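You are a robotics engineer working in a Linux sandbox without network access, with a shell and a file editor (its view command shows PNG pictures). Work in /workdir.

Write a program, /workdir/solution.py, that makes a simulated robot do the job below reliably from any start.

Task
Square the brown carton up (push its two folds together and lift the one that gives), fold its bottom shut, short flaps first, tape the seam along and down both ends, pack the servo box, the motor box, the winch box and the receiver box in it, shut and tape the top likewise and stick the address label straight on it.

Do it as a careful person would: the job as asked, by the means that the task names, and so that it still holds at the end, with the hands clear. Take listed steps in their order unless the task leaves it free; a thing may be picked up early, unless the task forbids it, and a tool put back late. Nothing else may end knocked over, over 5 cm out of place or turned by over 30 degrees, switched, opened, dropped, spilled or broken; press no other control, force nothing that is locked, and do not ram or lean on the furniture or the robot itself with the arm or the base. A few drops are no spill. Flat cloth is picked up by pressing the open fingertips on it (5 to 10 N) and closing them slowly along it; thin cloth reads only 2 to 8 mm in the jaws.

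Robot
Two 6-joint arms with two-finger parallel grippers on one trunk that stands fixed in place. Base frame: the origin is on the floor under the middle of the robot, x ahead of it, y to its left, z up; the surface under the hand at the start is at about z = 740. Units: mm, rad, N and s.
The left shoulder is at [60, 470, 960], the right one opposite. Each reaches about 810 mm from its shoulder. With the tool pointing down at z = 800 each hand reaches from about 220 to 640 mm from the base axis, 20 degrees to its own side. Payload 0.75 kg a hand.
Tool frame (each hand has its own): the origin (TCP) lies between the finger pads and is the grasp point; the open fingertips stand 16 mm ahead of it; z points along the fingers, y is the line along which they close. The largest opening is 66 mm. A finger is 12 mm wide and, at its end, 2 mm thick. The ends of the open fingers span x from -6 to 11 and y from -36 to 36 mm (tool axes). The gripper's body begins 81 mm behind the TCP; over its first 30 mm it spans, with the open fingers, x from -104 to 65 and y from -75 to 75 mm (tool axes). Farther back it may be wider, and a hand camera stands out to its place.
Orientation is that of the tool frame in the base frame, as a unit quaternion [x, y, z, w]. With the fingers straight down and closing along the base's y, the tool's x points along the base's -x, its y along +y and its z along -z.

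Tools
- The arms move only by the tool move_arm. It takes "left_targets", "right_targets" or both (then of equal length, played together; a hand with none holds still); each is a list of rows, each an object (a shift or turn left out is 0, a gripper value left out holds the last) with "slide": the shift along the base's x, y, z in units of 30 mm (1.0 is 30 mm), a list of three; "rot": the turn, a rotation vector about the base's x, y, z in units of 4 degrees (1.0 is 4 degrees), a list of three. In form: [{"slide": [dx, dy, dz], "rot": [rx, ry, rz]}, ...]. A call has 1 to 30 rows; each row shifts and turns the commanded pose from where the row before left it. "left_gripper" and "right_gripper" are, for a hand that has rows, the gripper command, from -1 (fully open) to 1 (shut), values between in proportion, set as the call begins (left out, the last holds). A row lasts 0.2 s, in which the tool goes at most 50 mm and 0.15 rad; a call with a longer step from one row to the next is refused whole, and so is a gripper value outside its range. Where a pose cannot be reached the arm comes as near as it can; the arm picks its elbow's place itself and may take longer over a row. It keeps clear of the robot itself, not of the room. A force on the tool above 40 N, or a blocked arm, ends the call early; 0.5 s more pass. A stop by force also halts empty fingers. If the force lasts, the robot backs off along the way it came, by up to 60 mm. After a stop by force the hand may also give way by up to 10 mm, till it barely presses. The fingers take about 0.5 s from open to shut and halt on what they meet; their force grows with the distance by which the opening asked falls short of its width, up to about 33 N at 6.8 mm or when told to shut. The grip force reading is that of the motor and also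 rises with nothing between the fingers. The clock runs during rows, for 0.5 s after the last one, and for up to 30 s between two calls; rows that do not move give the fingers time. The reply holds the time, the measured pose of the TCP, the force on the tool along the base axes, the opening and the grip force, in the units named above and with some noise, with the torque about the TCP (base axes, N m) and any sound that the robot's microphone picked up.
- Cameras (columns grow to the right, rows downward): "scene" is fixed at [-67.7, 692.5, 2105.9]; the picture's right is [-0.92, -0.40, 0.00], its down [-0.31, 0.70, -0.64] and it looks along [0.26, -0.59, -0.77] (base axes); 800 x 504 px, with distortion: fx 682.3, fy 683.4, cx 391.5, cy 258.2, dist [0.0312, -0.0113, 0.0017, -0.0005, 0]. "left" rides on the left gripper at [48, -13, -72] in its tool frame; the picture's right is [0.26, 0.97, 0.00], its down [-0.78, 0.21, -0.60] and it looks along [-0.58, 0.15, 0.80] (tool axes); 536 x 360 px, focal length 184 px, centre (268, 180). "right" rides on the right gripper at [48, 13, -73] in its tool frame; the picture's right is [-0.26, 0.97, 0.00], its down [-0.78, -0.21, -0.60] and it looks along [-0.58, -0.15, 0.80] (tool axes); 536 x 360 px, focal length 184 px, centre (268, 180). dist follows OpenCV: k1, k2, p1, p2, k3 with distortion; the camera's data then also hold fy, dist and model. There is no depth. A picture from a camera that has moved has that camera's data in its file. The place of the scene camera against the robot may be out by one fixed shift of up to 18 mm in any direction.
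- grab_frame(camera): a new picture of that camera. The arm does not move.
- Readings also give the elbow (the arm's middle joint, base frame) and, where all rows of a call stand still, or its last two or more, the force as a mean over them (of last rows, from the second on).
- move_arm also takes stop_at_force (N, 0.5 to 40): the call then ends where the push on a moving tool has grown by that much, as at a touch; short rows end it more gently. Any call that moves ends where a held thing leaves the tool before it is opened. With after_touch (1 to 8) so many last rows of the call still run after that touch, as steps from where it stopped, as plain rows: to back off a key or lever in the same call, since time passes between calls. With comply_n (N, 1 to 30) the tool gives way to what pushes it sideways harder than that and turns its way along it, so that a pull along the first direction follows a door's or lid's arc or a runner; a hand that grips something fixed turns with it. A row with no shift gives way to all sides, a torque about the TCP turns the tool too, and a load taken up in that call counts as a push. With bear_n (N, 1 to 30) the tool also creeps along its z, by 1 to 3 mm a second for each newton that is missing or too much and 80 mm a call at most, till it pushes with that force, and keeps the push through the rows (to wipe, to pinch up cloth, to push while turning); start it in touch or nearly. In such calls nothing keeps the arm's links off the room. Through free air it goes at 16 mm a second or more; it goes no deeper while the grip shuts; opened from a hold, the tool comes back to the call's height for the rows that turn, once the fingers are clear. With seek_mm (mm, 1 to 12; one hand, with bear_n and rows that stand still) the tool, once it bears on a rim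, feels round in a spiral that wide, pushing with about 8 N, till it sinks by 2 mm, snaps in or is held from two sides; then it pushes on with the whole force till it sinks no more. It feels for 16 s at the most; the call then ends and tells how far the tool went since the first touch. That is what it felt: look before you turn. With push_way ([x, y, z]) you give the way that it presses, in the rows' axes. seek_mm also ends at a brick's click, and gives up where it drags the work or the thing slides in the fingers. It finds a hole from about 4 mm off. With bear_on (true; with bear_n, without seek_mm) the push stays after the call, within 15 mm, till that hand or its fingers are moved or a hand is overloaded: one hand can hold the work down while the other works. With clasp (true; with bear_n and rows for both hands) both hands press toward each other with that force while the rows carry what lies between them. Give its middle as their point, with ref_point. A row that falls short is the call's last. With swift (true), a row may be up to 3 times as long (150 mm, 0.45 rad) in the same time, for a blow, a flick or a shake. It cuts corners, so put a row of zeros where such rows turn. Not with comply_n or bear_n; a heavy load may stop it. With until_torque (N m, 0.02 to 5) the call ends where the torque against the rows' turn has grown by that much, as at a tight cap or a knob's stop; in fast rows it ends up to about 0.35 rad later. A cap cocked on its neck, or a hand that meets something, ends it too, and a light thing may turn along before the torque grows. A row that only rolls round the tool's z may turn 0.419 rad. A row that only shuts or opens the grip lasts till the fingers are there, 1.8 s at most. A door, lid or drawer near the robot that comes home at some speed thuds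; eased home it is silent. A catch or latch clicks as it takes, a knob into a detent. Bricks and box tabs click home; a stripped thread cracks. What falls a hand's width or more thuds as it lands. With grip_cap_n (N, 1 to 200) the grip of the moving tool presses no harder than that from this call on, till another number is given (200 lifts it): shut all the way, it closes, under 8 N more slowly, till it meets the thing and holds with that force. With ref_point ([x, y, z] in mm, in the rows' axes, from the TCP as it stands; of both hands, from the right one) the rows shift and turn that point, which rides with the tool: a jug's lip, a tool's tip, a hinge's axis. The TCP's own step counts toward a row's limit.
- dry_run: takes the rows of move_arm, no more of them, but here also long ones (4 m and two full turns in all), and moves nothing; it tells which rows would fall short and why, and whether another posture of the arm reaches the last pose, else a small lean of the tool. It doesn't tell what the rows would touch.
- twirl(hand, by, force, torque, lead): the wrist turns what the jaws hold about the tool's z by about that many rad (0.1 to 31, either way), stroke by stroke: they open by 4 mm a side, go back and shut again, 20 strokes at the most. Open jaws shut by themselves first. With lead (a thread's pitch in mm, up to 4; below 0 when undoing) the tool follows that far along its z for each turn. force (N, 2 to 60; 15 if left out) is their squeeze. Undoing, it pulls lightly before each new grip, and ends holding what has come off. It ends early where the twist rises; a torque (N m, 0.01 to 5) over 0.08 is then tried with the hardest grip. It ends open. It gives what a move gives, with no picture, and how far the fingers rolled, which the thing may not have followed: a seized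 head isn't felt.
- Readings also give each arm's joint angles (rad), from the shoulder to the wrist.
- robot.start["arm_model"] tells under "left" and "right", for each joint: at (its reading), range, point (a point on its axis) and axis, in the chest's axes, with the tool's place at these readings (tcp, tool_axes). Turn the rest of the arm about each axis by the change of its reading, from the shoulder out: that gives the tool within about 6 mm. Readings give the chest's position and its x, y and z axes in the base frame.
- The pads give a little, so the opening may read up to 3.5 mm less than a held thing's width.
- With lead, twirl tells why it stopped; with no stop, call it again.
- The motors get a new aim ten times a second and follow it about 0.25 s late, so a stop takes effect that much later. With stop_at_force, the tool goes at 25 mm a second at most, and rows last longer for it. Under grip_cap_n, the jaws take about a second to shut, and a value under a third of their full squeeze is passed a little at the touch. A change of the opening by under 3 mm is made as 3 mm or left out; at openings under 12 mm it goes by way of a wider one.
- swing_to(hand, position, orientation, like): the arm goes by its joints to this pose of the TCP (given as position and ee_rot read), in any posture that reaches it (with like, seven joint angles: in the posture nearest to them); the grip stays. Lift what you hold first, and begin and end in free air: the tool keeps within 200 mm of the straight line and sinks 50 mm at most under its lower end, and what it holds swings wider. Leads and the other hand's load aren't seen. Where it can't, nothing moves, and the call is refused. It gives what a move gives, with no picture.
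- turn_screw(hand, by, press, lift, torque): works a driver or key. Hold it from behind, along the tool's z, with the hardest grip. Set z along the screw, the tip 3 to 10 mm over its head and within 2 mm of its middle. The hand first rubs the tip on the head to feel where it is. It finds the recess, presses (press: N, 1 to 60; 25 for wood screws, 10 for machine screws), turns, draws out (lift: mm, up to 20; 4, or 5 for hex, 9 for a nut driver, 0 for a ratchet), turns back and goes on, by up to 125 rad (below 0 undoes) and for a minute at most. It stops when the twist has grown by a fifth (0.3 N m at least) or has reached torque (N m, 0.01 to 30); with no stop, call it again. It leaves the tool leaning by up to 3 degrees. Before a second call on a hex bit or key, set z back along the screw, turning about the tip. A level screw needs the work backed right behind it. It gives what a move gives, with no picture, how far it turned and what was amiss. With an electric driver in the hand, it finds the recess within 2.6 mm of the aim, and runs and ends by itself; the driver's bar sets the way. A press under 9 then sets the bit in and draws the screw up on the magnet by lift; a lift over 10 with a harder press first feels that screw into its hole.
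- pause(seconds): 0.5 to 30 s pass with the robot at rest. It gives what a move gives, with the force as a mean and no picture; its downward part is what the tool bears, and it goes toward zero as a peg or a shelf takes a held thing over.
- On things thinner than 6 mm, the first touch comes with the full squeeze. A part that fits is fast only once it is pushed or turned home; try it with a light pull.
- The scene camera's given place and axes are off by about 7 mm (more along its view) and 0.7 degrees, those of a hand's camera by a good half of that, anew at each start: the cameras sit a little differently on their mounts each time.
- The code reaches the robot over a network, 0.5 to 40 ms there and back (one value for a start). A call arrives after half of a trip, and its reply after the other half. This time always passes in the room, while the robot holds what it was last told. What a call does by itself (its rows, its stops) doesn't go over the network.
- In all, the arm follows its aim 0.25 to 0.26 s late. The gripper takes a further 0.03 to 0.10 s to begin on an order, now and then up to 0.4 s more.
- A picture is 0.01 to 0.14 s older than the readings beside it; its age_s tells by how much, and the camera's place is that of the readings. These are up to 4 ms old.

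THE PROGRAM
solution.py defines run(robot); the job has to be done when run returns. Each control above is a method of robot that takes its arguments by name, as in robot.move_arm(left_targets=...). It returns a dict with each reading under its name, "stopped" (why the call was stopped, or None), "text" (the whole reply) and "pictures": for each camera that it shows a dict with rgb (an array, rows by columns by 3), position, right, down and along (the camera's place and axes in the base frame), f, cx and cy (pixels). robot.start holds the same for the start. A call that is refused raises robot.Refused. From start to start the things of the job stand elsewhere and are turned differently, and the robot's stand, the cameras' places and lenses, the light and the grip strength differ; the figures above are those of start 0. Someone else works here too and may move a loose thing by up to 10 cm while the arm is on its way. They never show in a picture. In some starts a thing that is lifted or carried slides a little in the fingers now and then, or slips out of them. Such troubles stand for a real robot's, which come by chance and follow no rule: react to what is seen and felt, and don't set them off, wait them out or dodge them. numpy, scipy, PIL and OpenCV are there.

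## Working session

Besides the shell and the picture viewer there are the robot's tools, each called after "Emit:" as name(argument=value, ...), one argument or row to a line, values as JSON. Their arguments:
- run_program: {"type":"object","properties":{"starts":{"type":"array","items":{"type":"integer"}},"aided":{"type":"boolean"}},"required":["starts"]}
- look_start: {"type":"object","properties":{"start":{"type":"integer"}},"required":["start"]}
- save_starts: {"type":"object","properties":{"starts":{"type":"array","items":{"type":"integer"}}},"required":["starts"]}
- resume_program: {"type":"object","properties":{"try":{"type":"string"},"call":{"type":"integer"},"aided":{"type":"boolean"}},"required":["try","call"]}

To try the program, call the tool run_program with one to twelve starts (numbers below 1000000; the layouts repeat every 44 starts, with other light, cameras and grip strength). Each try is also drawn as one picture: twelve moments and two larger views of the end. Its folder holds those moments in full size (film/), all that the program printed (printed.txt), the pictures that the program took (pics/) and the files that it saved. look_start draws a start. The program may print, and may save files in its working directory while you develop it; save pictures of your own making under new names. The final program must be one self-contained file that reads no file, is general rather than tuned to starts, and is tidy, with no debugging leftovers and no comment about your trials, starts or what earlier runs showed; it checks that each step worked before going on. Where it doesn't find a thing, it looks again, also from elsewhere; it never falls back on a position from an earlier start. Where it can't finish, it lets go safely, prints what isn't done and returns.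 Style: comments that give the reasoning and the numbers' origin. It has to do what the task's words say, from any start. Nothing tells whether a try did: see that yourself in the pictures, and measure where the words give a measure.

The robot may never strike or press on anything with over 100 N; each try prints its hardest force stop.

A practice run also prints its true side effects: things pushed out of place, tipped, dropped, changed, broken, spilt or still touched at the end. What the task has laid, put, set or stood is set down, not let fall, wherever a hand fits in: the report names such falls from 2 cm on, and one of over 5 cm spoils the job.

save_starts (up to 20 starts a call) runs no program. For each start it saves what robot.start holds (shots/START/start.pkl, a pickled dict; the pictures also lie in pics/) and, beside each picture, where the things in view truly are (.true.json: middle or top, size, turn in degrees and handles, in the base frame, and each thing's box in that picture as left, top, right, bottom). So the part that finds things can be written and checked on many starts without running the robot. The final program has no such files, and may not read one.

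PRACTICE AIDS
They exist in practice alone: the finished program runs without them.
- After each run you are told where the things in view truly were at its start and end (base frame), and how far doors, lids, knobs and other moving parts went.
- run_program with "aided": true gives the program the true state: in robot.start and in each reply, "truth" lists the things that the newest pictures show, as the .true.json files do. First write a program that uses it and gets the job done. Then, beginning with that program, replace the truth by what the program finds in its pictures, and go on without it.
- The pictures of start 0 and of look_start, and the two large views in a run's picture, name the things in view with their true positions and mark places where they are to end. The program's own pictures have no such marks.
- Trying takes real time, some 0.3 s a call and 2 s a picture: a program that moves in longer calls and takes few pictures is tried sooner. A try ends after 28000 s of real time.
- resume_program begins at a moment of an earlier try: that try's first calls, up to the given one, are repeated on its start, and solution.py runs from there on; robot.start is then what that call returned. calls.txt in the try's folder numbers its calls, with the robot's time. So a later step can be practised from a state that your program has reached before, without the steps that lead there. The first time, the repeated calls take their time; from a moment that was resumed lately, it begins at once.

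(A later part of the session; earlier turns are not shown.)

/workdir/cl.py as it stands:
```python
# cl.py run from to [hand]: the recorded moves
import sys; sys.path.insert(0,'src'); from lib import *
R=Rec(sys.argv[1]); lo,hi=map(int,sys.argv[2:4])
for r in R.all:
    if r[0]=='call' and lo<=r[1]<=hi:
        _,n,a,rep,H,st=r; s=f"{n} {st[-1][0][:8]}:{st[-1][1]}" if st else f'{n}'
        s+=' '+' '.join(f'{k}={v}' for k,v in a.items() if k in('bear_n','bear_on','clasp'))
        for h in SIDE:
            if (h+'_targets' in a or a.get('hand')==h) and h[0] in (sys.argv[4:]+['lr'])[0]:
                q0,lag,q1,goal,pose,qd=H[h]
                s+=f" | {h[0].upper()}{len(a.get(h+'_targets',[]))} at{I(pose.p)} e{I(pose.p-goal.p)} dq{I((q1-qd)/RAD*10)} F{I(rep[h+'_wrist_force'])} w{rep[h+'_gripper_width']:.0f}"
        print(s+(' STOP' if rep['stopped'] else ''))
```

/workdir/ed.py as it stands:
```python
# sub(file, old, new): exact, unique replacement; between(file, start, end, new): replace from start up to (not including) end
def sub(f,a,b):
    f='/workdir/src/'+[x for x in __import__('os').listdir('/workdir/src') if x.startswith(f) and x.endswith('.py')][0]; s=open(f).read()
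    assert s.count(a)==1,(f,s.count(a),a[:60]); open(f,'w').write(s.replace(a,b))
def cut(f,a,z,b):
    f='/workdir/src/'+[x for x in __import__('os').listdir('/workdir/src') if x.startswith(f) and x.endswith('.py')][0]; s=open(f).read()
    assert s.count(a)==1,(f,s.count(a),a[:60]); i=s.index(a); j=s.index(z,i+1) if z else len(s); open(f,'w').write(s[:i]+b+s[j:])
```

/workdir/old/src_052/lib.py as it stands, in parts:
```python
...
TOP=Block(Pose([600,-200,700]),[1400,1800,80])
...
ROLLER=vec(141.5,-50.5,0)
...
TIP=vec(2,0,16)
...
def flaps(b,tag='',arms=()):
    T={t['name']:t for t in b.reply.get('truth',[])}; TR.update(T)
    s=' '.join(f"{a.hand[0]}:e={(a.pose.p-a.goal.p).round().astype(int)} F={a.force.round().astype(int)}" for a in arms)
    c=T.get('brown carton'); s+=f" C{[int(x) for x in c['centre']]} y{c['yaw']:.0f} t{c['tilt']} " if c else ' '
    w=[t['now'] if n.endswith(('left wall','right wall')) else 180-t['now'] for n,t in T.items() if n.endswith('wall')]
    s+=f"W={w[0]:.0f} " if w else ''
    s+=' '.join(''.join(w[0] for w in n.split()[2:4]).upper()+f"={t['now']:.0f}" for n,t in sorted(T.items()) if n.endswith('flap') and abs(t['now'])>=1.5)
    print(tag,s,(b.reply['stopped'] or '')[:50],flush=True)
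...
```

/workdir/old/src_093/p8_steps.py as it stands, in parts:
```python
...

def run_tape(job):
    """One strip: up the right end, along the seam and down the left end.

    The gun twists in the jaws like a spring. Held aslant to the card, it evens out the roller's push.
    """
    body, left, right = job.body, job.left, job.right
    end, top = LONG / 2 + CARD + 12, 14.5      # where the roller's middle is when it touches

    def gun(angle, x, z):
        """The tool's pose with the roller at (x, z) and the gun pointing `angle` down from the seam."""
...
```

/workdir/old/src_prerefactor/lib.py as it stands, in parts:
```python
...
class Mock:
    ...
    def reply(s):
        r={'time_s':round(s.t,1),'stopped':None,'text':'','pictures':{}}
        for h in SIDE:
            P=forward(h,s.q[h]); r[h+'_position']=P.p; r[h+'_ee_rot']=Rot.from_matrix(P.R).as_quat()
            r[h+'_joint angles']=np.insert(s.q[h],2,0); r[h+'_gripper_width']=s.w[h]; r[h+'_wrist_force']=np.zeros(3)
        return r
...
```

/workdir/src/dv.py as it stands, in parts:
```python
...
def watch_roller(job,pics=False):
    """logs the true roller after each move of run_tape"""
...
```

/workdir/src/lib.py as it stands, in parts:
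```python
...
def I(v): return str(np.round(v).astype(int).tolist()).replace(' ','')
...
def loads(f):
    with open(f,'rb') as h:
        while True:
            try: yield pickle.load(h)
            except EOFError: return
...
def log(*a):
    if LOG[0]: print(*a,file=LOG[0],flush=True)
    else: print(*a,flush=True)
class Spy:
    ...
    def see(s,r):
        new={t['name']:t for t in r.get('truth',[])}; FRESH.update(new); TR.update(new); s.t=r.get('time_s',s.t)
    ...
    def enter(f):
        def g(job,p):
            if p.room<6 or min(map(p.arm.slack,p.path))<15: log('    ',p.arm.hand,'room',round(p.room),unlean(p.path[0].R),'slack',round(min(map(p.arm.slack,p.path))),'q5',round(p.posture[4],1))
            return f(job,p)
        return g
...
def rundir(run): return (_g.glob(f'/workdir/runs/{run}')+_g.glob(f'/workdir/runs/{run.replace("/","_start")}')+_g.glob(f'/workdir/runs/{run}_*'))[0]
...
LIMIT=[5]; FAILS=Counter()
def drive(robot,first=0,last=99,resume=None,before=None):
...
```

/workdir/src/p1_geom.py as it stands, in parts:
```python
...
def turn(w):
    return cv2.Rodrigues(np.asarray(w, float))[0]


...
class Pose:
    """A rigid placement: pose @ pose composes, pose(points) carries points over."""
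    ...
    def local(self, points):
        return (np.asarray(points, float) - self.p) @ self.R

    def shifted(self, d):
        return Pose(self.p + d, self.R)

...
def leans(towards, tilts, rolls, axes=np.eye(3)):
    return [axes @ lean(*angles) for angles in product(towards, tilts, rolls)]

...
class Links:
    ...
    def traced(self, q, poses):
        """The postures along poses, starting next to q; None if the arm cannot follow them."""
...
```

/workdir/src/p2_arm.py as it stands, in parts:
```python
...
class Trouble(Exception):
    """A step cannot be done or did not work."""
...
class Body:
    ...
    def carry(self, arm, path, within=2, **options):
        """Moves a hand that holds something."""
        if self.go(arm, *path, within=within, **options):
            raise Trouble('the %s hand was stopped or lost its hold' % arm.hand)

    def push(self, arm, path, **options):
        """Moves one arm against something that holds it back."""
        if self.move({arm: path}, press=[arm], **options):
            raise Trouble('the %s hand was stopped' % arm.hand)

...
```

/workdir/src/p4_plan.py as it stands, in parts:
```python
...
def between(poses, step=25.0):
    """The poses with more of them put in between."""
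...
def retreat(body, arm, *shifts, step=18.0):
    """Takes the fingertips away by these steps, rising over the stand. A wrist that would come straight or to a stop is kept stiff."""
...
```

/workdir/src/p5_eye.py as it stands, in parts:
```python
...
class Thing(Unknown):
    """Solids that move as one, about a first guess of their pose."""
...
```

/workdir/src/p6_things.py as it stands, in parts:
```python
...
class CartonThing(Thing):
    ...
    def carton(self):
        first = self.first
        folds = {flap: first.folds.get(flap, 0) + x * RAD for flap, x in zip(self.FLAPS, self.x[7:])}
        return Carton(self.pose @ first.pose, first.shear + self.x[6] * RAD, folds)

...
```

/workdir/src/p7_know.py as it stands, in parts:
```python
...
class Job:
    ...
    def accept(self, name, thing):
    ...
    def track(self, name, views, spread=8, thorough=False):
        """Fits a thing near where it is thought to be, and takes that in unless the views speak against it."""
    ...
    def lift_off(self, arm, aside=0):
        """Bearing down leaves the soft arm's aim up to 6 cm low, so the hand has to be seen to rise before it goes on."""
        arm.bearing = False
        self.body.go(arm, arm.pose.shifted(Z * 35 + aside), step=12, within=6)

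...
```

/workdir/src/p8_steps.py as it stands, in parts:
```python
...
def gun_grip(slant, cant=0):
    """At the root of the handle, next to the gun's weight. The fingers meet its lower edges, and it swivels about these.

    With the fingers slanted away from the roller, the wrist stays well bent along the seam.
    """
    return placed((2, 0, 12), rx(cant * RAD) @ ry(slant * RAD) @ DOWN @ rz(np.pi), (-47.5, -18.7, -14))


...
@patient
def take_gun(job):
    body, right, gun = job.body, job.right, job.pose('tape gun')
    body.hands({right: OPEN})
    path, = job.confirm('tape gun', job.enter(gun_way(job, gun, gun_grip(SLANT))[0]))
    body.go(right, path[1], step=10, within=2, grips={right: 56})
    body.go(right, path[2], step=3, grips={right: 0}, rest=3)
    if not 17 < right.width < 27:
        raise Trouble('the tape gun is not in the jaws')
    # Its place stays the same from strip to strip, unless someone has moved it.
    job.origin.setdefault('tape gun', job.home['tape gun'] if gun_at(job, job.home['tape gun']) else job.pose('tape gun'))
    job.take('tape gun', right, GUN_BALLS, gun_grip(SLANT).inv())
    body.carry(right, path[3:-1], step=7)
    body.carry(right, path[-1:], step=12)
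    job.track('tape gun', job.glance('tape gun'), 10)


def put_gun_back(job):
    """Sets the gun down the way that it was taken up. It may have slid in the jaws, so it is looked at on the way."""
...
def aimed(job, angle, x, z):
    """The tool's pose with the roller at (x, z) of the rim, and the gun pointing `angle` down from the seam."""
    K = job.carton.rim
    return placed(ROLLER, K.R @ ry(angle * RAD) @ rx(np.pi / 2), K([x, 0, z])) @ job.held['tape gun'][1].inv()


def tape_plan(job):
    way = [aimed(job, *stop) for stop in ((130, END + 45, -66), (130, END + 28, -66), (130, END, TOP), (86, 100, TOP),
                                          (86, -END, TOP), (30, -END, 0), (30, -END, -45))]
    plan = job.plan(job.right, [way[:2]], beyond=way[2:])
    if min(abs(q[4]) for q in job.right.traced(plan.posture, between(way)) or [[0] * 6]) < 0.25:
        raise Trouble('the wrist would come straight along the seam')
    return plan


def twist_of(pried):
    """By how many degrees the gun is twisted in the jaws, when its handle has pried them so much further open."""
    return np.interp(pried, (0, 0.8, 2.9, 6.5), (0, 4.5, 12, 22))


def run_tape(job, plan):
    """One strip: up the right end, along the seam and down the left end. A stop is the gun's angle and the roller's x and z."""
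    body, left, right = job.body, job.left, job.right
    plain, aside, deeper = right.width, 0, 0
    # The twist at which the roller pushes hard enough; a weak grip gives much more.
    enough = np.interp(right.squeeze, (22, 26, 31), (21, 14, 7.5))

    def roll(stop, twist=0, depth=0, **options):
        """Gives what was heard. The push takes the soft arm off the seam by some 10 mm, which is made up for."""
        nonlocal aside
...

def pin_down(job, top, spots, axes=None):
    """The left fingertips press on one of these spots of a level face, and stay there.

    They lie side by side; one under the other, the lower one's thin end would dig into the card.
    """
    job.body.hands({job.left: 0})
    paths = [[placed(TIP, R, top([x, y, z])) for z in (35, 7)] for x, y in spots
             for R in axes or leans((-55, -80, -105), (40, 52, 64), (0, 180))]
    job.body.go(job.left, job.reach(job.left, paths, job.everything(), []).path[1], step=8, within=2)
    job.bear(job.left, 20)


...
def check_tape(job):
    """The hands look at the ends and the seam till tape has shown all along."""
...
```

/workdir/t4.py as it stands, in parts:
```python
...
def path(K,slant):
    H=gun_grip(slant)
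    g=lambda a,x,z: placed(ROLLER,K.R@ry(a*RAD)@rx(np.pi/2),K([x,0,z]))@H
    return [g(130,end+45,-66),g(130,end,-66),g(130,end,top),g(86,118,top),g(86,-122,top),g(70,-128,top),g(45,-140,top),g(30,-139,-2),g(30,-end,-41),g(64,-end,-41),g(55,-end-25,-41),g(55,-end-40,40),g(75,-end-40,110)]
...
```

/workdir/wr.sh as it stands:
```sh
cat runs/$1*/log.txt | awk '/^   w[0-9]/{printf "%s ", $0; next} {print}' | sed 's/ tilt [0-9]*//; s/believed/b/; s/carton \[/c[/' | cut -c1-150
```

```bash
cd /workdir; python lg.py 112/9 630 765 -a | cut -c1-150; python cl.py 112/9 655 683 | cut -c1-170; python lg.py 112/12 780 850 -a | cut -c1-150
```

```text
##### 112_start9
 637 slr 242/90%/1.7 t[396,-168,794] y50 W89 rt10 | err[-2,-2,2] y0 W-0
 645 slr 195/76%/1.8 t[396,-166,794] y50 W89 lt78 rt87 | err[-2,1,2] y1 W0
647 fold_first_long
 653 slr 215/85%/1.4 t[390,-158,794] y50 W89 lt90 rt101 | err[-1,0,2] y1 W0
 658 slr 202/86%/1.4 t[390,-158,794] y50 W89 lt91 rt103 | err[-1,0,2] y0 W-0
 667 slr 314/79%/1.7 t[390,-166,794] y50 W89 ft62 lt91 bt4 rt101 | err[-1,-3,2] y0 W0 rt=88
667 fold_second_long
 674 slr 325/83%/1.9 t[389,-167,794] y50 W89 ft62 lt91 rt101 | err[-2,-3,2] y0 W0 rt=88
 683 slr 208/24%/3.1! t[389,-167,794] y50 W89 ft34 lt91 bt90 rt101 | err[-40,-42,2] y-11 W0 bt=4 rt=85
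 683 hunt slr found t[427,-125,794] y62 W88 ft38 lt91 bt5 rt101 | err[-2,-1,2] y1 W-1 rt=85
 683 slr 295/82%/1.4 t[427,-125,794] y62 W88 ft37 lt90 bt5 rt101 | err[-3,-1,2] y0 W-1 rt=85
Once more, as a flap has not stayed down.
 690 s 2/50%/10.5! t[427,-125,794] y62 W88 ft37 lt90 bt5 rt101 | err[-3,-1,2] y0 W-1 rt=85
 690 hunt s no
 692 sr 108/93%/2.4 t[428,-126,794] y61 W88 ft36 lt90 rt101 | err[-1,-2,2] y0 W-1 rt=85
692 slide_shut [398,-160]
 701 slr 318/79%/1.3 t[429,-125,794] y62 W89 ft37 lt90 rt102 | err[-1,-1,2] y0 W0 rt=85
 709 slr 291/82%/1.3 t[403,-152,794] y50 W89 ft37 lt90 rt102 | err[-1,-2,2] y1 W0 rt=85
709 fold_first_long
 716 slr 219/81%/1.5 t[404,-153,794] y50 W89 ft36 lt90 rt102 | err[0,-2,2] y1 W0 rt=85
 726 slr 140/89%/2.1 t[401,-159,794] y52 W90 ft66 lt89 rt102 | err[-2,-3,1] y1 W0 rt=88
726 fold_second_long
 732 slr 251/80%/2.0 t[402,-159,794] y52 W89 ft66 lt89 rt102 | err[-1,-3,1] y1 W0 rt=88
 741 slr 306/73%/1.5! t[407,-154,794] y53 W90 ft40 lt89 bt92 rt102 | err[0,-2,2] y1 W1 rt=90
 741 hunt slr no
 744 slrl 421/73%/1.4! t[406,-153,794] y53 W89 ft39 lt89 bt92 rt102 | err[-1,-1,2] y1 W0 rt=90
 744 hunt slrl no
 746 slrll 532/76%/1.1 t[405,-153,794] y53 W89 ft39 lt89 bt92 rt102 | err[-2,0,2] y1 W0 rt=90
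746 hold_seam
 753 slr 330/78%/1.3 t[407,-153,794] y53 W89 ft39 lt89 bt92 rt102 | err[-1,-1,2] y0 W0 rt=90
 761 slr 222/93%/1.7 t[407,-154,794] y53 W88 ft90 lt89 bt93 rt102 | err[-1,-1,2] y0 W-1 rt=90
761 take_gun
     right room 0 (30, 13, -161) slack 206 q5 -0.7
655 fold_fir:377  | L1 at[328,10,934] e[0,-1,2] dq[0,-1,-1,-1,1,1] F[-2,3,0] w36
659 fold_fir:378  | L7 at[361,-17,911] e[0,2,-2] dq[0,1,3,-3,4,1] F[-4,9,2] w36
660 fold_fir:378  | L1 at[361,-20,912] e[0,-1,-1] dq[-1,2,-2,-4,-4,4] F[-3,5,-1] w36
661 pinch_fl:163  | L3 at[362,-20,912] e[1,-1,-1] dq[-1,2,-4,4,-4,-4] F[-4,8,0] w3
662 fold_fir:380  | L17 at[333,-52,899] e[1,1,1] dq[-2,-2,1,4,-1,10] F[-2,15,4] w3
663 fold_fir:382  | R10 at[387,-167,974] e[-3,3,-2] dq[4,3,0,5,2,0] F[0,0,-7] w56
664 fold_fir:383  | L12 at[320,-75,872] e[-3,-1,1] dq[3,-2,-1,5,0,8] F[-2,14,5] w3
668 fold_sec:401  | R3 at[388,-168,976] e[-3,3,-1] dq[4,2,-2,2,3,1] F[-1,-2,-1] w66
669 fold_sec:402  | R14 at[275,-258,898] e[-3,2,-1] dq[5,2,5,14,0,-10] F[2,1,6] w66
670 fold_sec:402  | R1 at[275,-261,897] e[-3,-1,-2] dq[1,-1,6,3,-2,-2] F[2,2,-7] w66
671 fold_sec:402  | R1 at[278,-261,899] e[0,-1,0] dq[-1,-3,2,-2,-2,3] F[-8,-4,0] w66
675 fold_sec:403  | R13 at[312,-219,860] e[-2,-2,-2] dq[-2,1,2,-12,2,0] F[-12,-15,5] w65
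676 fold_sec:404  | R6 at[321,-215,838] e[1,-5,3] dq[-9,-9,5,-12,1,-3] F[-18,-26,17] w65
677 fold_sec:405 bear_n=14 bear_on=True | R12 at[322,-213,831] e[2,-3,-4] dq[-6,7,3,18,0,-38] F[-15,-22,18] w65
678 fold_shu:444  | L12 at[342,-49,885] e[6,8,-13] dq[-4,18,1,-5,20,20] F[11,-1,-4] w7
679 leave_fl:169  | L3 at[312,-72,901] e[-24,-14,2] dq[26,3,2,-25,4,32] F[0,-1,-5] w50
680 leave_fl:171  | L5 at[254,-45,922] e[1,-3,1] dq[-1,5,-7,-6,1,4] F[2,-11,-4] w50
##### 112_start12
 785 slr 293/95%/1.6 t[389,-163,794] y-130 W88 ft-5 rt13 | err[-2,15,2] y-2 W0 T[ 1. 0.1 -0.1]
785 fold_shorts
 794 slr 226/93%/1.5 t[388,-163,794] y-130 W88 ft-4 rt13 | err[-2,-1,2] y0 W-0
 799 slr 123/87%/1.5 t[388,-163,794] y-130 W88 ft-4 lt88 rt81 | err[-1,1,2] y1 W0
801 fold_first_long
 806 slr 247/95%/1.3 t[384,-158,794] y-130 W88 ft-5 lt103 rt93 | err[-1,2,2] y1 W-0
 814 slr 327/76%/1.5 t[381,-156,794] y-129 W89 lt87 bt64 rt81 | err[-2,1,2] y1 W1 rt=89
814 fold_second_long
 820 slr 364/80%/1.4 t[382,-157,794] y-129 W89 ft-6 lt87 bt65 rt81 | err[-2,-1,2] y0 W1 rt=89
 829 slr 253/21%/2.8! t[382,-157,794] y-129 W89 ft90 lt87 bt36 rt81 | err[-40,-40,2] y-9 W1 ft=4 rt=88
 829 hunt slr found t[420,-117,794] y-119 W88 lt87 bt76 rt81 | err[-2,1,2] y1 W0 bt=39 rt=88
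 829 slr 325/80%/1.2 t[419,-117,794] y-119 W87 lt86 bt39 rt82 | err[-3,1,2] y1 W-1
Once more, as a flap has not stayed down.
 836 s 150/84%/3.3 t[417,-113,794] y-119 W88 lt86 bt38 rt82 | err[-5,4,2] y0 W-0
 838 sr 255/91%/1.8 t[422,-118,794] y-119 W88 lt85 bt39 rt82 | err[0,-1,2] y0 W0
 838 hunt board sr found [386,120,744] y2
838 slide_shut [386,-150]
 847 slr 372/77%/1.2 t[422,-118,794] y-119 W89 lt86 bt38 rt82 | err[0,-1,2] y1 W1
```

```bash
cd /workdir; cat t31.py; python t31.py 112/9:672,673,674,681,682,683; ls runs/112_start9/film | head -20
```

```text
import sys; sys.path.insert(0,'src'); from lib import *
ims=[]
for a in sys.argv[1:]:
    run,ns=a.split(':'); R=Rec(run)
    for n in map(int,ns.split(',')):
        name,pic,_=R.shot(n); im=pic['rgb'][:,:,::-1].copy(); cv2.putText(im,f'{run} {n} {name}',(4,14),0,.5,(0,255,255)); ims.append(im)
sheet(ims,3)
00_0s.png
01_865s.png
02_1124s.png
03_1331s.png
04_1464s.png
05_1525s.png
06_1675s.png
07_1745s.png
08_1883s.png
09_1890s.png
10_1904s.png
11_1970s.png
```

View /workdir/v/a.png

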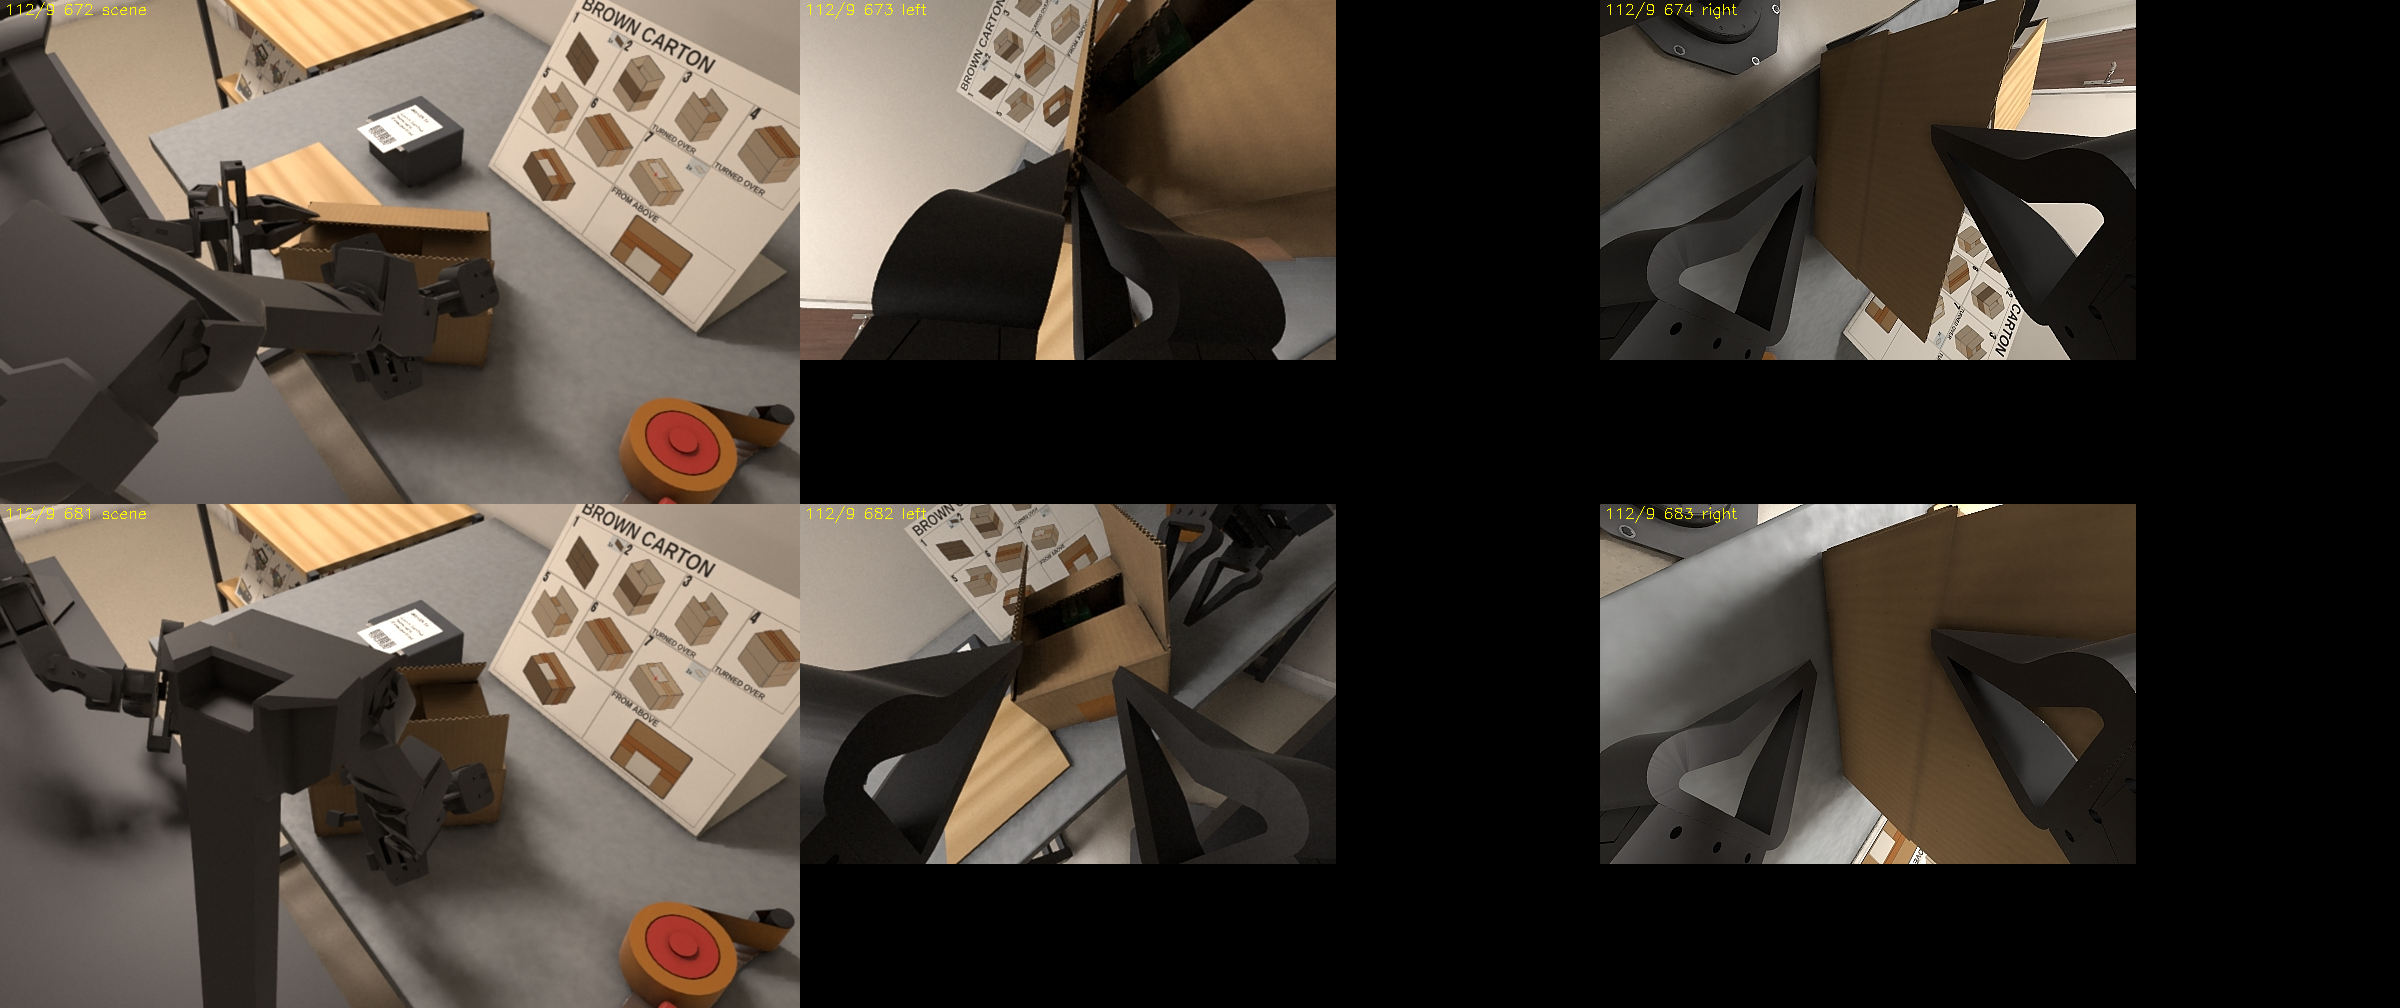

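```bash
cd /workdir; cat > /tmp/e.py <<'E'
from ed import *
cut('p8','def tape_plan(job):','def twist_of(','''def tape_plan(job):
    """The way up to the right end; from farther off it may be too tight by the leaflet."""
    way = [aimed(job, *stop) for stop in ((130, END + 14, -66), (130, END, TOP), (86, 100, TOP),
                                          (86, -END, TOP), (30, -END, 0), (30, -END, -45))]
    plan = job.plan(job.right, [[aimed(job, 130, END + gap, -66), way[0]] for gap in (42, 30, 18)], beyond=way[1:], enough=6)
    if min(abs(q[4]) for q in job.right.traced(plan.posture, between(plan.path + way[1:])) or [[0] * 6]) < 0.25:
        raise Trouble('the wrist would come straight along the seam')
    return plan


''')
cut('p8','def run_tape(job, plan):','def pin_down(','''def sight_gun(job):
    views = [job.see(camera) for camera in ('scene', 'left', 'right')]
    job.track('carton', views, 4)
    job.track('tape gun', views, 8)


def run_tape(job):
    """One strip: up the right end, along the seam and down the left end. A stop is the gun's angle and the roller's x and z."""
    body, left, right = job.body, job.left, job.right
    plain, aside, deeper = right.width, 0, 0
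    # The twist at which the roller pushes hard enough; a weak grip gives much more.
    enough = np.interp(right.squeeze, (22, 26, 31), (21, 14, 7.5))

    def roll(stop, twist=0, depth=0, **options):
        """Gives what was heard. The push takes the soft arm off the seam by some 10 mm, which is made up for."""
        nonlocal aside
        K, pose = job.carton.rim, aimed(job, *stop)
        pose = Pose(pose.p + K.R @ vec(depth, -aside, 0), turn(-twist * RAD * K.R[:, 1]) @ pose.R)
        body.push(right, [pose] * options.pop('rows', 1), **options)
        aside = np.clip(aside + K.local(job.pose('tape gun')(ROLLER))[1], -16, 16)
        return body.reply.get('heard', '')

    def on_top(x, force, rows=1):
        if twist_of(right.width - plain) > 10:
            raise Trouble('the roller has jammed')
        return roll((86, x, TOP), rows=rows, step=7, bear_n=force, push_way=[0, 0, -1])

    def on_end(side, angle, z, twist=enough):
        """Sideways the joints' friction hides the push. But held aslant, the gun twists in the jaws like a spring, which sets it.

        A degree of twist is 2 mm at the roller.
        """
        nonlocal deeper
        heard = roll((angle, side * END, z), -side * twist, -side * deeper, step=3)
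        deeper = np.clip(deeper + 1.5 * (twist - twist_of(right.width - plain)), -8, 16)
        return heard

    def free(*stops):
        nonlocal aside, deeper
        right.lag, aside, deeper = np.zeros(6), 0, 3
        for stop in stops:
            body.carry(right, [aimed(job, *stop)], step=5, within=3)

    def ease_off():
        """Bearing down has left the arm's aim some 18 mm inside the card."""
        body.carry(right, [right.pose.shifted(Z * 18)], within=None, step=7)

    free((128, END + 14, -66), (128, END + 3, -66))
    job.unchecked = True
    for z in (-70, -70, -40, -8):
        on_end(1, 126, z)
    # The roller has to be well over the edge before it is pressed down, or it drops behind it and jams.
    free((126, END + 6, -2), (116, END + 3, TOP + 12))
    # The tape takes from about 4 N on, and only within 15 mm of the seam; twisting may have swivelled the gun by that much.
    for force in (5.5, 6.5, 8):
        free((86, END - 31, TOP + 10))
        sight_gun(job)
        free((86, END - 31, TOP + 6))
        # The push builds up slowly, so the roller first stands.
        if 'rip' in on_top(END - 31, force, 8) + on_top(65, force):
            break
        ease_off()
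    else:
        raise Trouble('the tape does not take')
    for x in (20, -20):
        on_top(x, force)

    # The tape now holds the flaps. The left hand makes way, and holds the carton beside the seam.
    job.lift_off(left)
    pin_down(job, job.carton.rim, ((-70, 62), (-50, 62)), leans((-60, -75, -90), (45, 55, 65), (0, 180), job.carton.rim.R))
    for x in (-70, 18 - END):
        on_top(x, force)
    # Twisting, the gun creeps out of the jaws. On the top the roller's height is known, which tells how far.
    gun = job.pose('tape gun')
    job.accept('tape gun', Thing(SHAPES['tape gun'], gun.shifted(Z * (TOP - 1 - job.carton.rim.local(gun(ROLLER))[2]))))
    ease_off()
    free((70, 8 - END, TOP + 6))
    sight_gun(job)
    free((45, -END - 4, TOP), (35, -END - 3, -8))
    # The first touch is made straight on: turning the hand to meet the twist would lift a free roller over the edge.
    heard = roll((35, -END, -8), depth=9, step=3)
    # The roller stands till tape is heard to come off the roll.
    for twist in enough + vec(0, 0, 3, 6):
        heard += on_end(-1, 36, -13, twist)
        if 'rip' in heard:
            break
    for z in (-30, -48):
        on_end(-1, 36, z, twist)
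    # Tipped forward, the gun brings its blade on to the tape.
    for angle in (48, 54, 60):
        if 'snap' in on_end(-1, angle, -50):
            break
    free((58, -END - 30, -46), (58, -END - 40, 30))
    body.carry(right, [aimed(job, 75, -END - 40, 110)], step=15)
    job.lift_off(left)
    retreat(body, left, Z * 35)


''')
sub('p8','''            take_gun(job)
            plan = tape_plan(job)
            break
''','''            take_gun(job)
            job.enter(tape_plan(job))
            sight_gun(job)
            # Held by less of its handle, the gun gives way under the roller's push.
            if attempt < 2 and abs(job.held['tape gun'][1].inv()(TIP)[2] - gun_grip(SLANT)(TIP)[2]) > 12:
                raise Trouble('the tape gun has slid in the jaws')
            break
''')
sub('p8','    run_tape(job, plan)\n','    run_tape(job)\n')
E
python /tmp/e.py; python - <<'E'
import sys; sys.path.insert(0,'/workdir/src')
from lib import *
for d in sorted(_ for _ in __import__('glob').glob('/workdir/runs/1[01][0-9]_*') if _[14:17] in('104','112','102','101')):
    out=[]
    for r in loads(d+'/rec.pkl'):
        if r[0]=='ck' and r[2]=='run_tape':
            job=pickle.loads(r[3]); out.append(I(job.held['tape gun'][1].inv()(TIP)-gun_grip(SLANT)(TIP)))
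    print(d[14:],*out)
E
```

```text
101_start9
102_start0
102_start11
102_start16
102_start17
104_start1 [0,1,2]
104_start4 [0,0,1]
104_start5 [2,0,2] [1,0,2]
104_start7 [3,0,2] [1,0,2] [2,1,2] [2,1,3] [0,0,2] [2,1,2]
112_start10 [0,1,0] [-3,1,0] [0,1,0] [-1,1,0] [0,1,0] [-2,1,1] [-2,1,0] [-2,1,-1] [0,1,2]
112_start12 [-4,1,20] [0,1,4] [2,1,1]
112_start8 [0,1,2] [0,1,2] [0,1,2] [0,1,2] [-1,1,2]
112_start9 [0,0,3] [1,0,3] [0,0,3] [0,1,2] [-1,1,2] [0,1,2]
```

```bash
cd /workdir; cat >> src/dv.py <<'E'
def which(robot,*cks):
    """the checkpoint (run, call) that this resume began at"""
    for run,n in cks:
        r=[r for r in loads(rundir(run)+'/rec.pkl') if r[0]=='call' and r[1]<=n][-1][3]
        if all(np.abs(np.subtract(r[h+'_joint angles'],robot.start[h+'_joint angles'])).max()<0.01 for h in SIDE): return run,n
    raise Exception('no such checkpoint')
def tape_test(job):
    if not hasattr(job.right,'squeeze'): job.right.squeeze=0
    watch_roller(job)
    if 'tape gun' not in job.held: take_gun(job)
    job.enter(tape_plan(job)); sight_gun(job); run_tape(job); put_gun_back(job); check_tape(job); log('sealed',job.sealed)
E
cat > solution.py <<'E'
import sys; sys.path.insert(0,'/workdir/src')
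import lib
from lib import *
def run(robot):
    LIMIT[0]=1; drive(robot,0,0,resume=which(robot,('112/8',710),('112/10',264),('104/7',209)),before=tape_test)
E
```

```text
(no output)
```

Emit:
resume_program(
  try="112_start10",
  call=264,
  aided=true,
)

```text
start 10: the program ran to its end; ended at 591 s after 189 calls; force stops 0; side effects: none; picture: runs/115_start10/film.png
truly, at the start (base frame, mm): brown carton middle [374.0, -205.0, 742.0], turned -96.0 degrees; servo box middle [294.0, 114.0, 765.0], turned -93.0 degrees; brown carton inside top [330.0, -201.0, 828.0], turned -96.0 degrees; motor box middle [289.0, 14.0, 769.0], turned -93.0 degrees; winch box middle [388.0, 109.0, 767.0], turned -93.0 degrees; receiver box middle [383.0, 9.0, 761.0], turned -93.0 degrees; address label middle [528.0, 45.0, 815.0], turned -97.0 degrees; brown carton left wall middle [377.0, -170.0, 749.0], turned to 2.0 degrees (shut 90.0, open 0.0); brown carton left bottom flap middle [288.0, -161.0, 749.0], turned to 0.0 degrees (shut 90.0, open 0.0); brown carton front bottom flap middle [281.0, -196.0, 742.0], turned to 0.0 degrees (shut 90.0, open 0.0); brown carton left top flap middle [467.0, -179.0, 749.0], turned to 0.0 degrees (shut 90.0, open 0.0); brown carton front top flap middle [467.0, -214.0, 742.0], turned to 0.0 degrees (shut 90.0, open 0.0); brown carton back wall middle [357.0, -374.0, 752.0], turned to 178.0 degrees (shut 90.0, open 0.0); brown carton back bottom flap middle [264.0, -365.0, 752.0], turned to 0.0 degrees (shut 90.0, open 0.0); goods board middle [339.0, 61.0, 744.0], turned -93.0 degrees; brown carton back top flap middle [451.0, -383.0, 752.0], turned to 0.0 degrees (shut 90.0, open 0.0)
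truly, at the end (base frame, mm): brown carton middle [296.0, -268.0, 876.0], turned -37.0 degrees; servo box middle [294.0, 114.0, 765.0], turned -93.0 degrees; brown carton inside top [348.0, -199.0, 921.0], turned -37.0 degrees; motor box middle [289.0, 14.0, 769.0], turned -93.0 degrees; winch box middle [388.0, 109.0, 767.0], turned -93.0 degrees; receiver box middle [388.0, 14.0, 761.0], turned -93.0 degrees; address label middle [528.0, 45.0, 815.0], turned -97.0 degrees; red tape gun middle [399.0, -595.0, 769.0], turned 28.0 degrees; brown carton front bottom flap middle [322.0, -233.0, 927.0], turned to 90.2 degrees (shut 90.0, open 0.0); brown carton right bottom flap middle [412.0, -246.0, 923.0], turned to 90.0 degrees (shut 90.0, open 0.0); brown carton right wall middle [447.0, -273.0, 876.0], turned to 89.2 degrees (shut 90.0, open 0.0); brown carton back bottom flap middle [377.0, -165.0, 927.0], turned to 90.3 degrees (shut 90.0, open 0.0); brown carton left bottom flap middle [286.0, -152.0, 923.0], turned to 90.0 degrees (shut 90.0, open 0.0); brown carton back wall middle [403.0, -131.0, 876.0], turned to 90.8 degrees (shut 90.0, open 0.0); brown carton left wall middle [252.0, -126.0, 876.0], turned to 89.2 degrees (shut 90.0, open 0.0)
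truly, parts that move: brown carton left wall turns from 90 (shut) to 0 (open) degrees: 2 at the start, 2 to 89.3 on the way, 89.2 at the end; brown carton left bottom flap turns from 90 (shut) to 0 (open) degrees: 0 at the start, 0 to 90 on the way, 90 at the end; brown carton front bottom flap turns from 90 (shut) to 0 (open) degrees: 0 at the start, 0 to 90.3 on the way, 90.2 at the end; brown carton left top flap turns from 90 (shut) to 0 (open) degrees: 0 at the start, 0 to 0.1 on the way, 0.1 at the end; brown carton front top flap turns from 90 (shut) to 0 (open) degrees: 0 at the start, 0 to 1.4 on the way, 0.8 at the end; brown carton back wall turns from 90 (shut) to 0 (open) degrees: 178 at the start, 90.7 to 178 on the way, 90.8 at the end; brown carton back bottom flap turns from 90 (shut) to 0 (open) degrees: 0 at the start, 0 to 90.3 on the way, 90.3 at the end; brown carton back top flap turns from 90 (shut) to 0 (open) degrees: 0 at the start, -0.9 to 0.3 on the way, -0 at the end
DONE
```

```bash
cd /workdir; bash wr.sh 115
```

```text
  270 track carton slr 180/78%/2.3 b[355,-199,876] y54 W89 fb88 lb88 bb88 rb86 | err[-1,0,0] y1 W-0 
  270 track gun slr 152/73%/2.5! [583,-367,937] y142 held[47,-18,-9][-1,10,0] | err[1,-1,1] y1
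270 t425 run_tape
   w21.6 F [10,5,-14] line [602] 273 b [144,-1,-76] 130 true [142,2,-79] 129 side -1 c[0,1,0] 1
   w21.6 F [-2,-1,-12] line [602] 276 b [147,-1,-68] 128 true [145,2,-70] 128 side -0 c[0,1,0] 1
   w21.6 F [-4,-1,-9] line [602] 279 b [150,0,-65] 128 true [149,3,-68] 127 side 2 c[1,1,0] 1
   w21.6 F [11,7,-11] line [602] 282 b [141,0,-66] 128 true [138,2,-69] 128 side 1 c[1,1,0] 1
   w22.2 F [17,4,-12] line [605] 285 b [131,-1,-55] 130 true [136,-2,-66] 127 side 3 c[0,1,0] 1
   w23.2 F [17,5,-11] line [605] 288 b [125,0,-53] 131 true [135,-2,-70] 125 side 3 c[0,1,0] 1
   >>289 heard: rip
   w23.2 F [5,-2,-13] line [605] 291 b [122,0,-28] 131 true [137,0,-50] 123 side 1 c[1,1,1] 1
   >>292 heard: rip
   w23.2 F [5,-1,-13] line [605] 294 b [121,1,3] 130 true [136,1,-18] 123 side 1 c[1,1,1] 1
   w23.2 F [-12,-5,-3] line [607] 297 b [130,1,16] 128 true [145,7,-5] 121 side 3 c[1,1,1] 1
   w23.2 F [2,0,0] line [607] 300 b [144,-1,-2] 126 true [158,3,-21] 119 side 3 c[1,1,0] 1
   w22.6 F [11,7,-8] line [607] 303 b [139,0,23] 117 true [153,5,9] 111 side 5 c[1,1,0] 1
   w22.6 F [11,5,-10] line [607] 306 b [139,-1,27] 116 true [151,4,14] 111 side 5 c[1,1,0] 1
   w21.6 F [9,8,-6] line [610] 309 b [102,1,31] 86 true [104,6,26] 85 side 11 c[1,1,0] 1
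   w21.6 F [5,3,0] line [610] 312 b [103,0,29] 85 true [104,5,24] 85 side 9 c[1,1,0] 1
   w21.6 F [-1,3,2] line [610] 315 b [106,0,27] 85 true [107,4,21] 85 side 9 c[1,1,0] 1
   w21.6 F [-5,-7,-5] line [610] 318 b [106,-1,23] 86 true [109,4,17] 85 side 9 c[1,1,0] 1
  321 track carton slr 192/93%/2.1 b[355,-199,876] y54 W91 fb88 lb87 bb84 rb86 | err[0,1,0] y1 W2 
  321 track gun slr 150/82%/2.3 [475,-283,1093] y7 held[49,-18,-5][0,5,0] | err[1,1,4] y-2
   w21.6 F [0,1,-11] line [612] 324 b [107,3,18] 86 true [106,5,14] 86 side 0 c[1,0,0] 1
   w21.6 F [6,7,-7] line [612] 327 b [104,0,19] 86 true [103,3,17] 86 side 0 c[1,0,0] 1
   >>328 heard: rip
   w21.6 F [-2,0,6] line [614] 330 b [107,2,17] 86 true [105,0,14] 86 side 2 c[1,0,0] 1
   >>331 heard: rip
   w21.6 F [10,6,6] line [614] 333 b [70,4,17] 85 true [68,-2,14] 85 side 4 c[1,0,0] 1
   >>334 heard: rip
   w21.6 F [8,7,8] line [620] 336 b [25,1,18] 85 true [22,-6,14] 85 side 4 c[1,0,0] 1
   >>337 heard: rip
   w21.6 F [5,7,10] line [620] 339 b [-16,0,18] 85 true [-17,-8,14] 85 side 4 c[1,0,0] 0
   >>348 heard: rip
   >>349 heard: rip
   w21.6 F [3,10,7] line [626] 351 b [-65,2,18] 85 true [-67,-7,14] 85 side 4 c[1,0,0] 0
   >>352 heard: rip
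   w21.6 F [5,-9,8] line [626] 354 b [-113,0,19] 85 true [-113,-10,14] 85 side 4 c[1,-1,1] 1
   w21.6 F [-1,2,-13] line [630] 357 b [-111,0,13] 84 true [-114,-8,15] 85 side 3 c[1,0,1] 1
   w21.6 F [5,-9,-6] line [631] 360 b [-130,3,30] 71 true [-135,-3,31] 71 side 1 c[1,0,1] 1
   w21.6 F [-2,0,0] line [631] 363 b [-129,3,26] 70 true [-132,-1,26] 70 side 0 c[1,0,1] 1
   w21.6 F [0,1,2] line [631] 366 b [-127,0,19] 70 true [-130,-1,19] 70 side -0 c[1,0,1] 1
  369 track carton slr 151/85%/2.5 b[356,-199,876] y54 W89 fb88 lb87 bb88 rb86 | err[0,0,-1] y1 W-0 
  369 track gun slr 145/66%/2.6! [250,-121,1100] y-39 held[49,-18,-6][0,6,0] | err[0,-1,4] y-1
   w21.6 F [9,-8,-4] line [633] 372 b [-139,-4,4] 45 true [-139,-4,1] 45 side -1 c[0,1,1] 1
   w21.6 F [-1,-1,-13] line [633] 375 b [-139,-1,9] 44 true [-138,-3,7] 44 side -0 c[0,1,1] 1
   w21.6 F [-8,6,-9] line [633] 378 b [-139,0,14] 44 true [-140,-3,11] 45 side 2 c[0,1,1] 1
   w21.6 F [2,0,1] line [633] 381 b [-141,3,-5] 36 true [-139,-3,-8] 35 side 4 c[0,1,1] 1
   w21.6 F [7,-5,0] line [633] 384 b [-138,0,-7] 35 true [-136,-4,-10] 34 side 3 c[0,1,1] 1
   w21.6 F [-13,8,-10] line [635] 387 b [-134,-1,-10] 36 true [-136,-5,-17] 37 side 3 c[0,1,1] 1
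   >>388 heard: rip
   w22.4 F [4,-8,-4] line [638] 390 b [-125,-1,-1] 31 true [-136,-5,-18] 36 side 2 c[0,1,1] 1
   >>391 heard: rip
   w22.8 F [-7,0,3] line [642] 393 b [-122,1,-14] 30 true [-136,-5,-35] 37 side 3 c[0,1,1] 1
   >>394 heard: rip
   w23.2 F [-8,1,2] line [642] 396 b [-119,1,-31] 30 true [-136,-5,-55] 38 side 4 c[0,1,1] 1
   >>397 heard: snap
   w23.4 F [-13,9,-11] line [645] 399 b [-114,0,-37] 42 true [-136,-4,-57] 50 side 4 c[0,1,1] 1
   w23.6 F [1,0,-13] line [647] 402 b [-150,-3,-43] 56 true [-178,-5,-58] 65 side 1 c[0,1,1] 1
   w23.6 F [7,-8,-1] line [647] 405 b [-168,0,-42] 59 true [-195,-5,-56] 67 side 3 c[0,1,1] 1
   w23.6 F [1,-4,-1] line [647] 408 b [-169,-1,-45] 59 true [-198,-4,-60] 68 side 3 c[0,1,1] 1
   w23.6 F [-1,2,-13] line [647] 411 b [-178,1,26] 58 true [-205,-2,12] 66 side 3 c[0,1,1] 1
   w23.6 F [-7,10,-5] line [647] 414 b [-177,0,31] 58 true [-206,-4,16] 67 side 3 c[0,1,1] 1
   w23.6 F [-2,0,-11] line [648] 417 b [-175,1,110] 74 true [-206,-2,104] 83 side 2 c[0,1,1] 1
421 t529 put_gun_back
  424 track gun slr 135/74%/2.7! [220,-97,1182] y-27 held[53,-11,-5][-1,5,8] | err[2,-2,3] y-4
     right room 0 (60, 73, -80) slack 228 q5 -1.7
  431 track gun slr 125/74%/2.9! [406,-646,979] y-46 held[50,-14,-13][0,12,4] | err[-3,1,1] y-2
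     right room 0 (68, 74, -74) slack 238 q5 -1.7
439 t560 check_tape
  442 track carton l 110/71%/1.9! b[357,-197,876] y53 W89 fb90 lb90 bb90 rb90 | err[0,2,-1] y0 W-0 
  444 track carton l 115/95%/1.8 b[354,-198,876] y53 W89 fb90 lb90 bb90 rb90 | err[-3,1,-1] y-0 W-0 
  447 track carton r 90/100%/1.9 b[355,-199,876] y53 W89 fb90 lb90 bb90 rb90 | err[-2,0,-1] y0 W-0 
sealed {'bottom'}
DONE 4 min cpu 12
```

Emit:
resume_program(
  try="104_start7",
  call=209,
  aided=true,
)

```text
start 7: the program ran to its end; ended at 568 s after 239 calls; force stops 0; side effects: none; picture: runs/116_start7/film.png
truly, at the start (base frame, mm): brown carton middle [442.0, -161.0, 742.0], turned -93.0 degrees; servo box middle [386.0, 157.0, 765.0], turned -91.0 degrees; brown carton inside top [397.0, -158.0, 828.0], turned -93.0 degrees; motor box middle [383.0, 57.0, 769.0], turned -91.0 degrees; winch box middle [479.0, 154.0, 767.0], turned -91.0 degrees; receiver box middle [477.0, 55.0, 761.0], turned -91.0 degrees; address label middle [630.0, 86.0, 815.0], turned -91.0 degrees; brown carton front bottom flap middle [348.0, -155.0, 742.0], turned to 0.0 degrees (shut 90.0, open 0.0); brown carton back bottom flap middle [338.0, -325.0, 752.0], turned to 0.0 degrees (shut 90.0, open 0.0); brown carton left bottom flap middle [354.0, -121.0, 749.0], turned to 0.0 degrees (shut 90.0, open 0.0); brown carton back wall middle [431.0, -331.0, 752.0], turned to 178.0 degrees (shut 90.0, open 0.0); brown carton left wall middle [444.0, -126.0, 749.0], turned to 2.0 degrees (shut 90.0, open 0.0); goods board middle [431.0, 106.0, 744.0], turned -91.0 degrees; brown carton front top flap middle [535.0, -167.0, 742.0], turned to 0.0 degrees (shut 90.0, open 0.0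); brown carton left top flap middle [534.0, -131.0, 749.0], turned to 0.0 degrees (shut 90.0, open 0.0); brown carton back top flap middle [525.0, -336.0, 752.0], turned to 0.0 degrees (shut 90.0, open 0.0)
truly, at the end (base frame, mm): brown carton middle [380.0, -222.0, 876.0], turned -34.0 degrees; servo box middle [386.0, 157.0, 765.0], turned -91.0 degrees; brown carton inside top [428.0, -150.0, 921.0], turned -34.0 degrees; motor box middle [383.0, 57.0, 769.0], turned -91.0 degrees; winch box middle [480.0, 155.0, 767.0], turned -91.0 degrees; receiver box middle [479.0, 63.0, 761.0], turned -91.0 degrees; address label middle [630.0, 86.0, 815.0], turned -91.0 degrees; brown carton front bottom flap middle [404.0, -186.0, 927.0], turned to 90.2 degrees (shut 90.0, open 0.0); red tape gun middle [546.0, -550.0, 769.0], turned 8.0 degrees; brown carton right bottom flap middle [496.0, -194.0, 923.0], turned to 90.0 degrees (shut 90.0, open 0.0); brown carton right wall middle [531.0, -219.0, 876.0], turned to 88.4 degrees (shut 90.0, open 0.0); brown carton front top flap middle [380.0, -221.0, 783.0], turned to 0.7 degrees (shut 90.0, open 0.0); brown carton left bottom flap middle [364.0, -108.0, 923.0], turned to 90.0 degrees (shut 90.0, open 0.0); brown carton back bottom flap middle [456.0, -116.0, 927.0], turned to 90.3 degrees (shut 90.0, open 0.0)
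truly, parts that move: brown carton front bottom flap turns from 90 (shut) to 0 (open) degrees: 0 at the start, 0 to 90.3 on the way, 90.2 at the end; brown carton back bottom flap turns from 90 (shut) to 0 (open) degrees: 0 at the start, 0 to 90.3 on the way, 90.3 at the end; brown carton left bottom flap turns from 90 (shut) to 0 (open) degrees: 0 at the start, 0 to 90 on the way, 90 at the end; brown carton back wall turns from 90 (shut) to 0 (open) degrees: 178 at the start, 91.1 to 178 on the way, 91.6 at the end; brown carton left wall turns from 90 (shut) to 0 (open) degrees: 2 at the start, 2 to 88.9 on the way, 88.4 at the end; brown carton front top flap turns from 90 (shut) to 0 (open) degrees: 0 at the start, 0 to 2 on the way, 0.7 at the end; brown carton left top flap turns from 90 (shut) to 0 (open) degrees: 0 at the start, 0 to 0 on the way, 0 at the end; brown carton back top flap turns from 90 (shut) to 0 (open) degrees: 0 at the start, -0.3 to 0.1 on the way, 0.1 at the end
DONE
```

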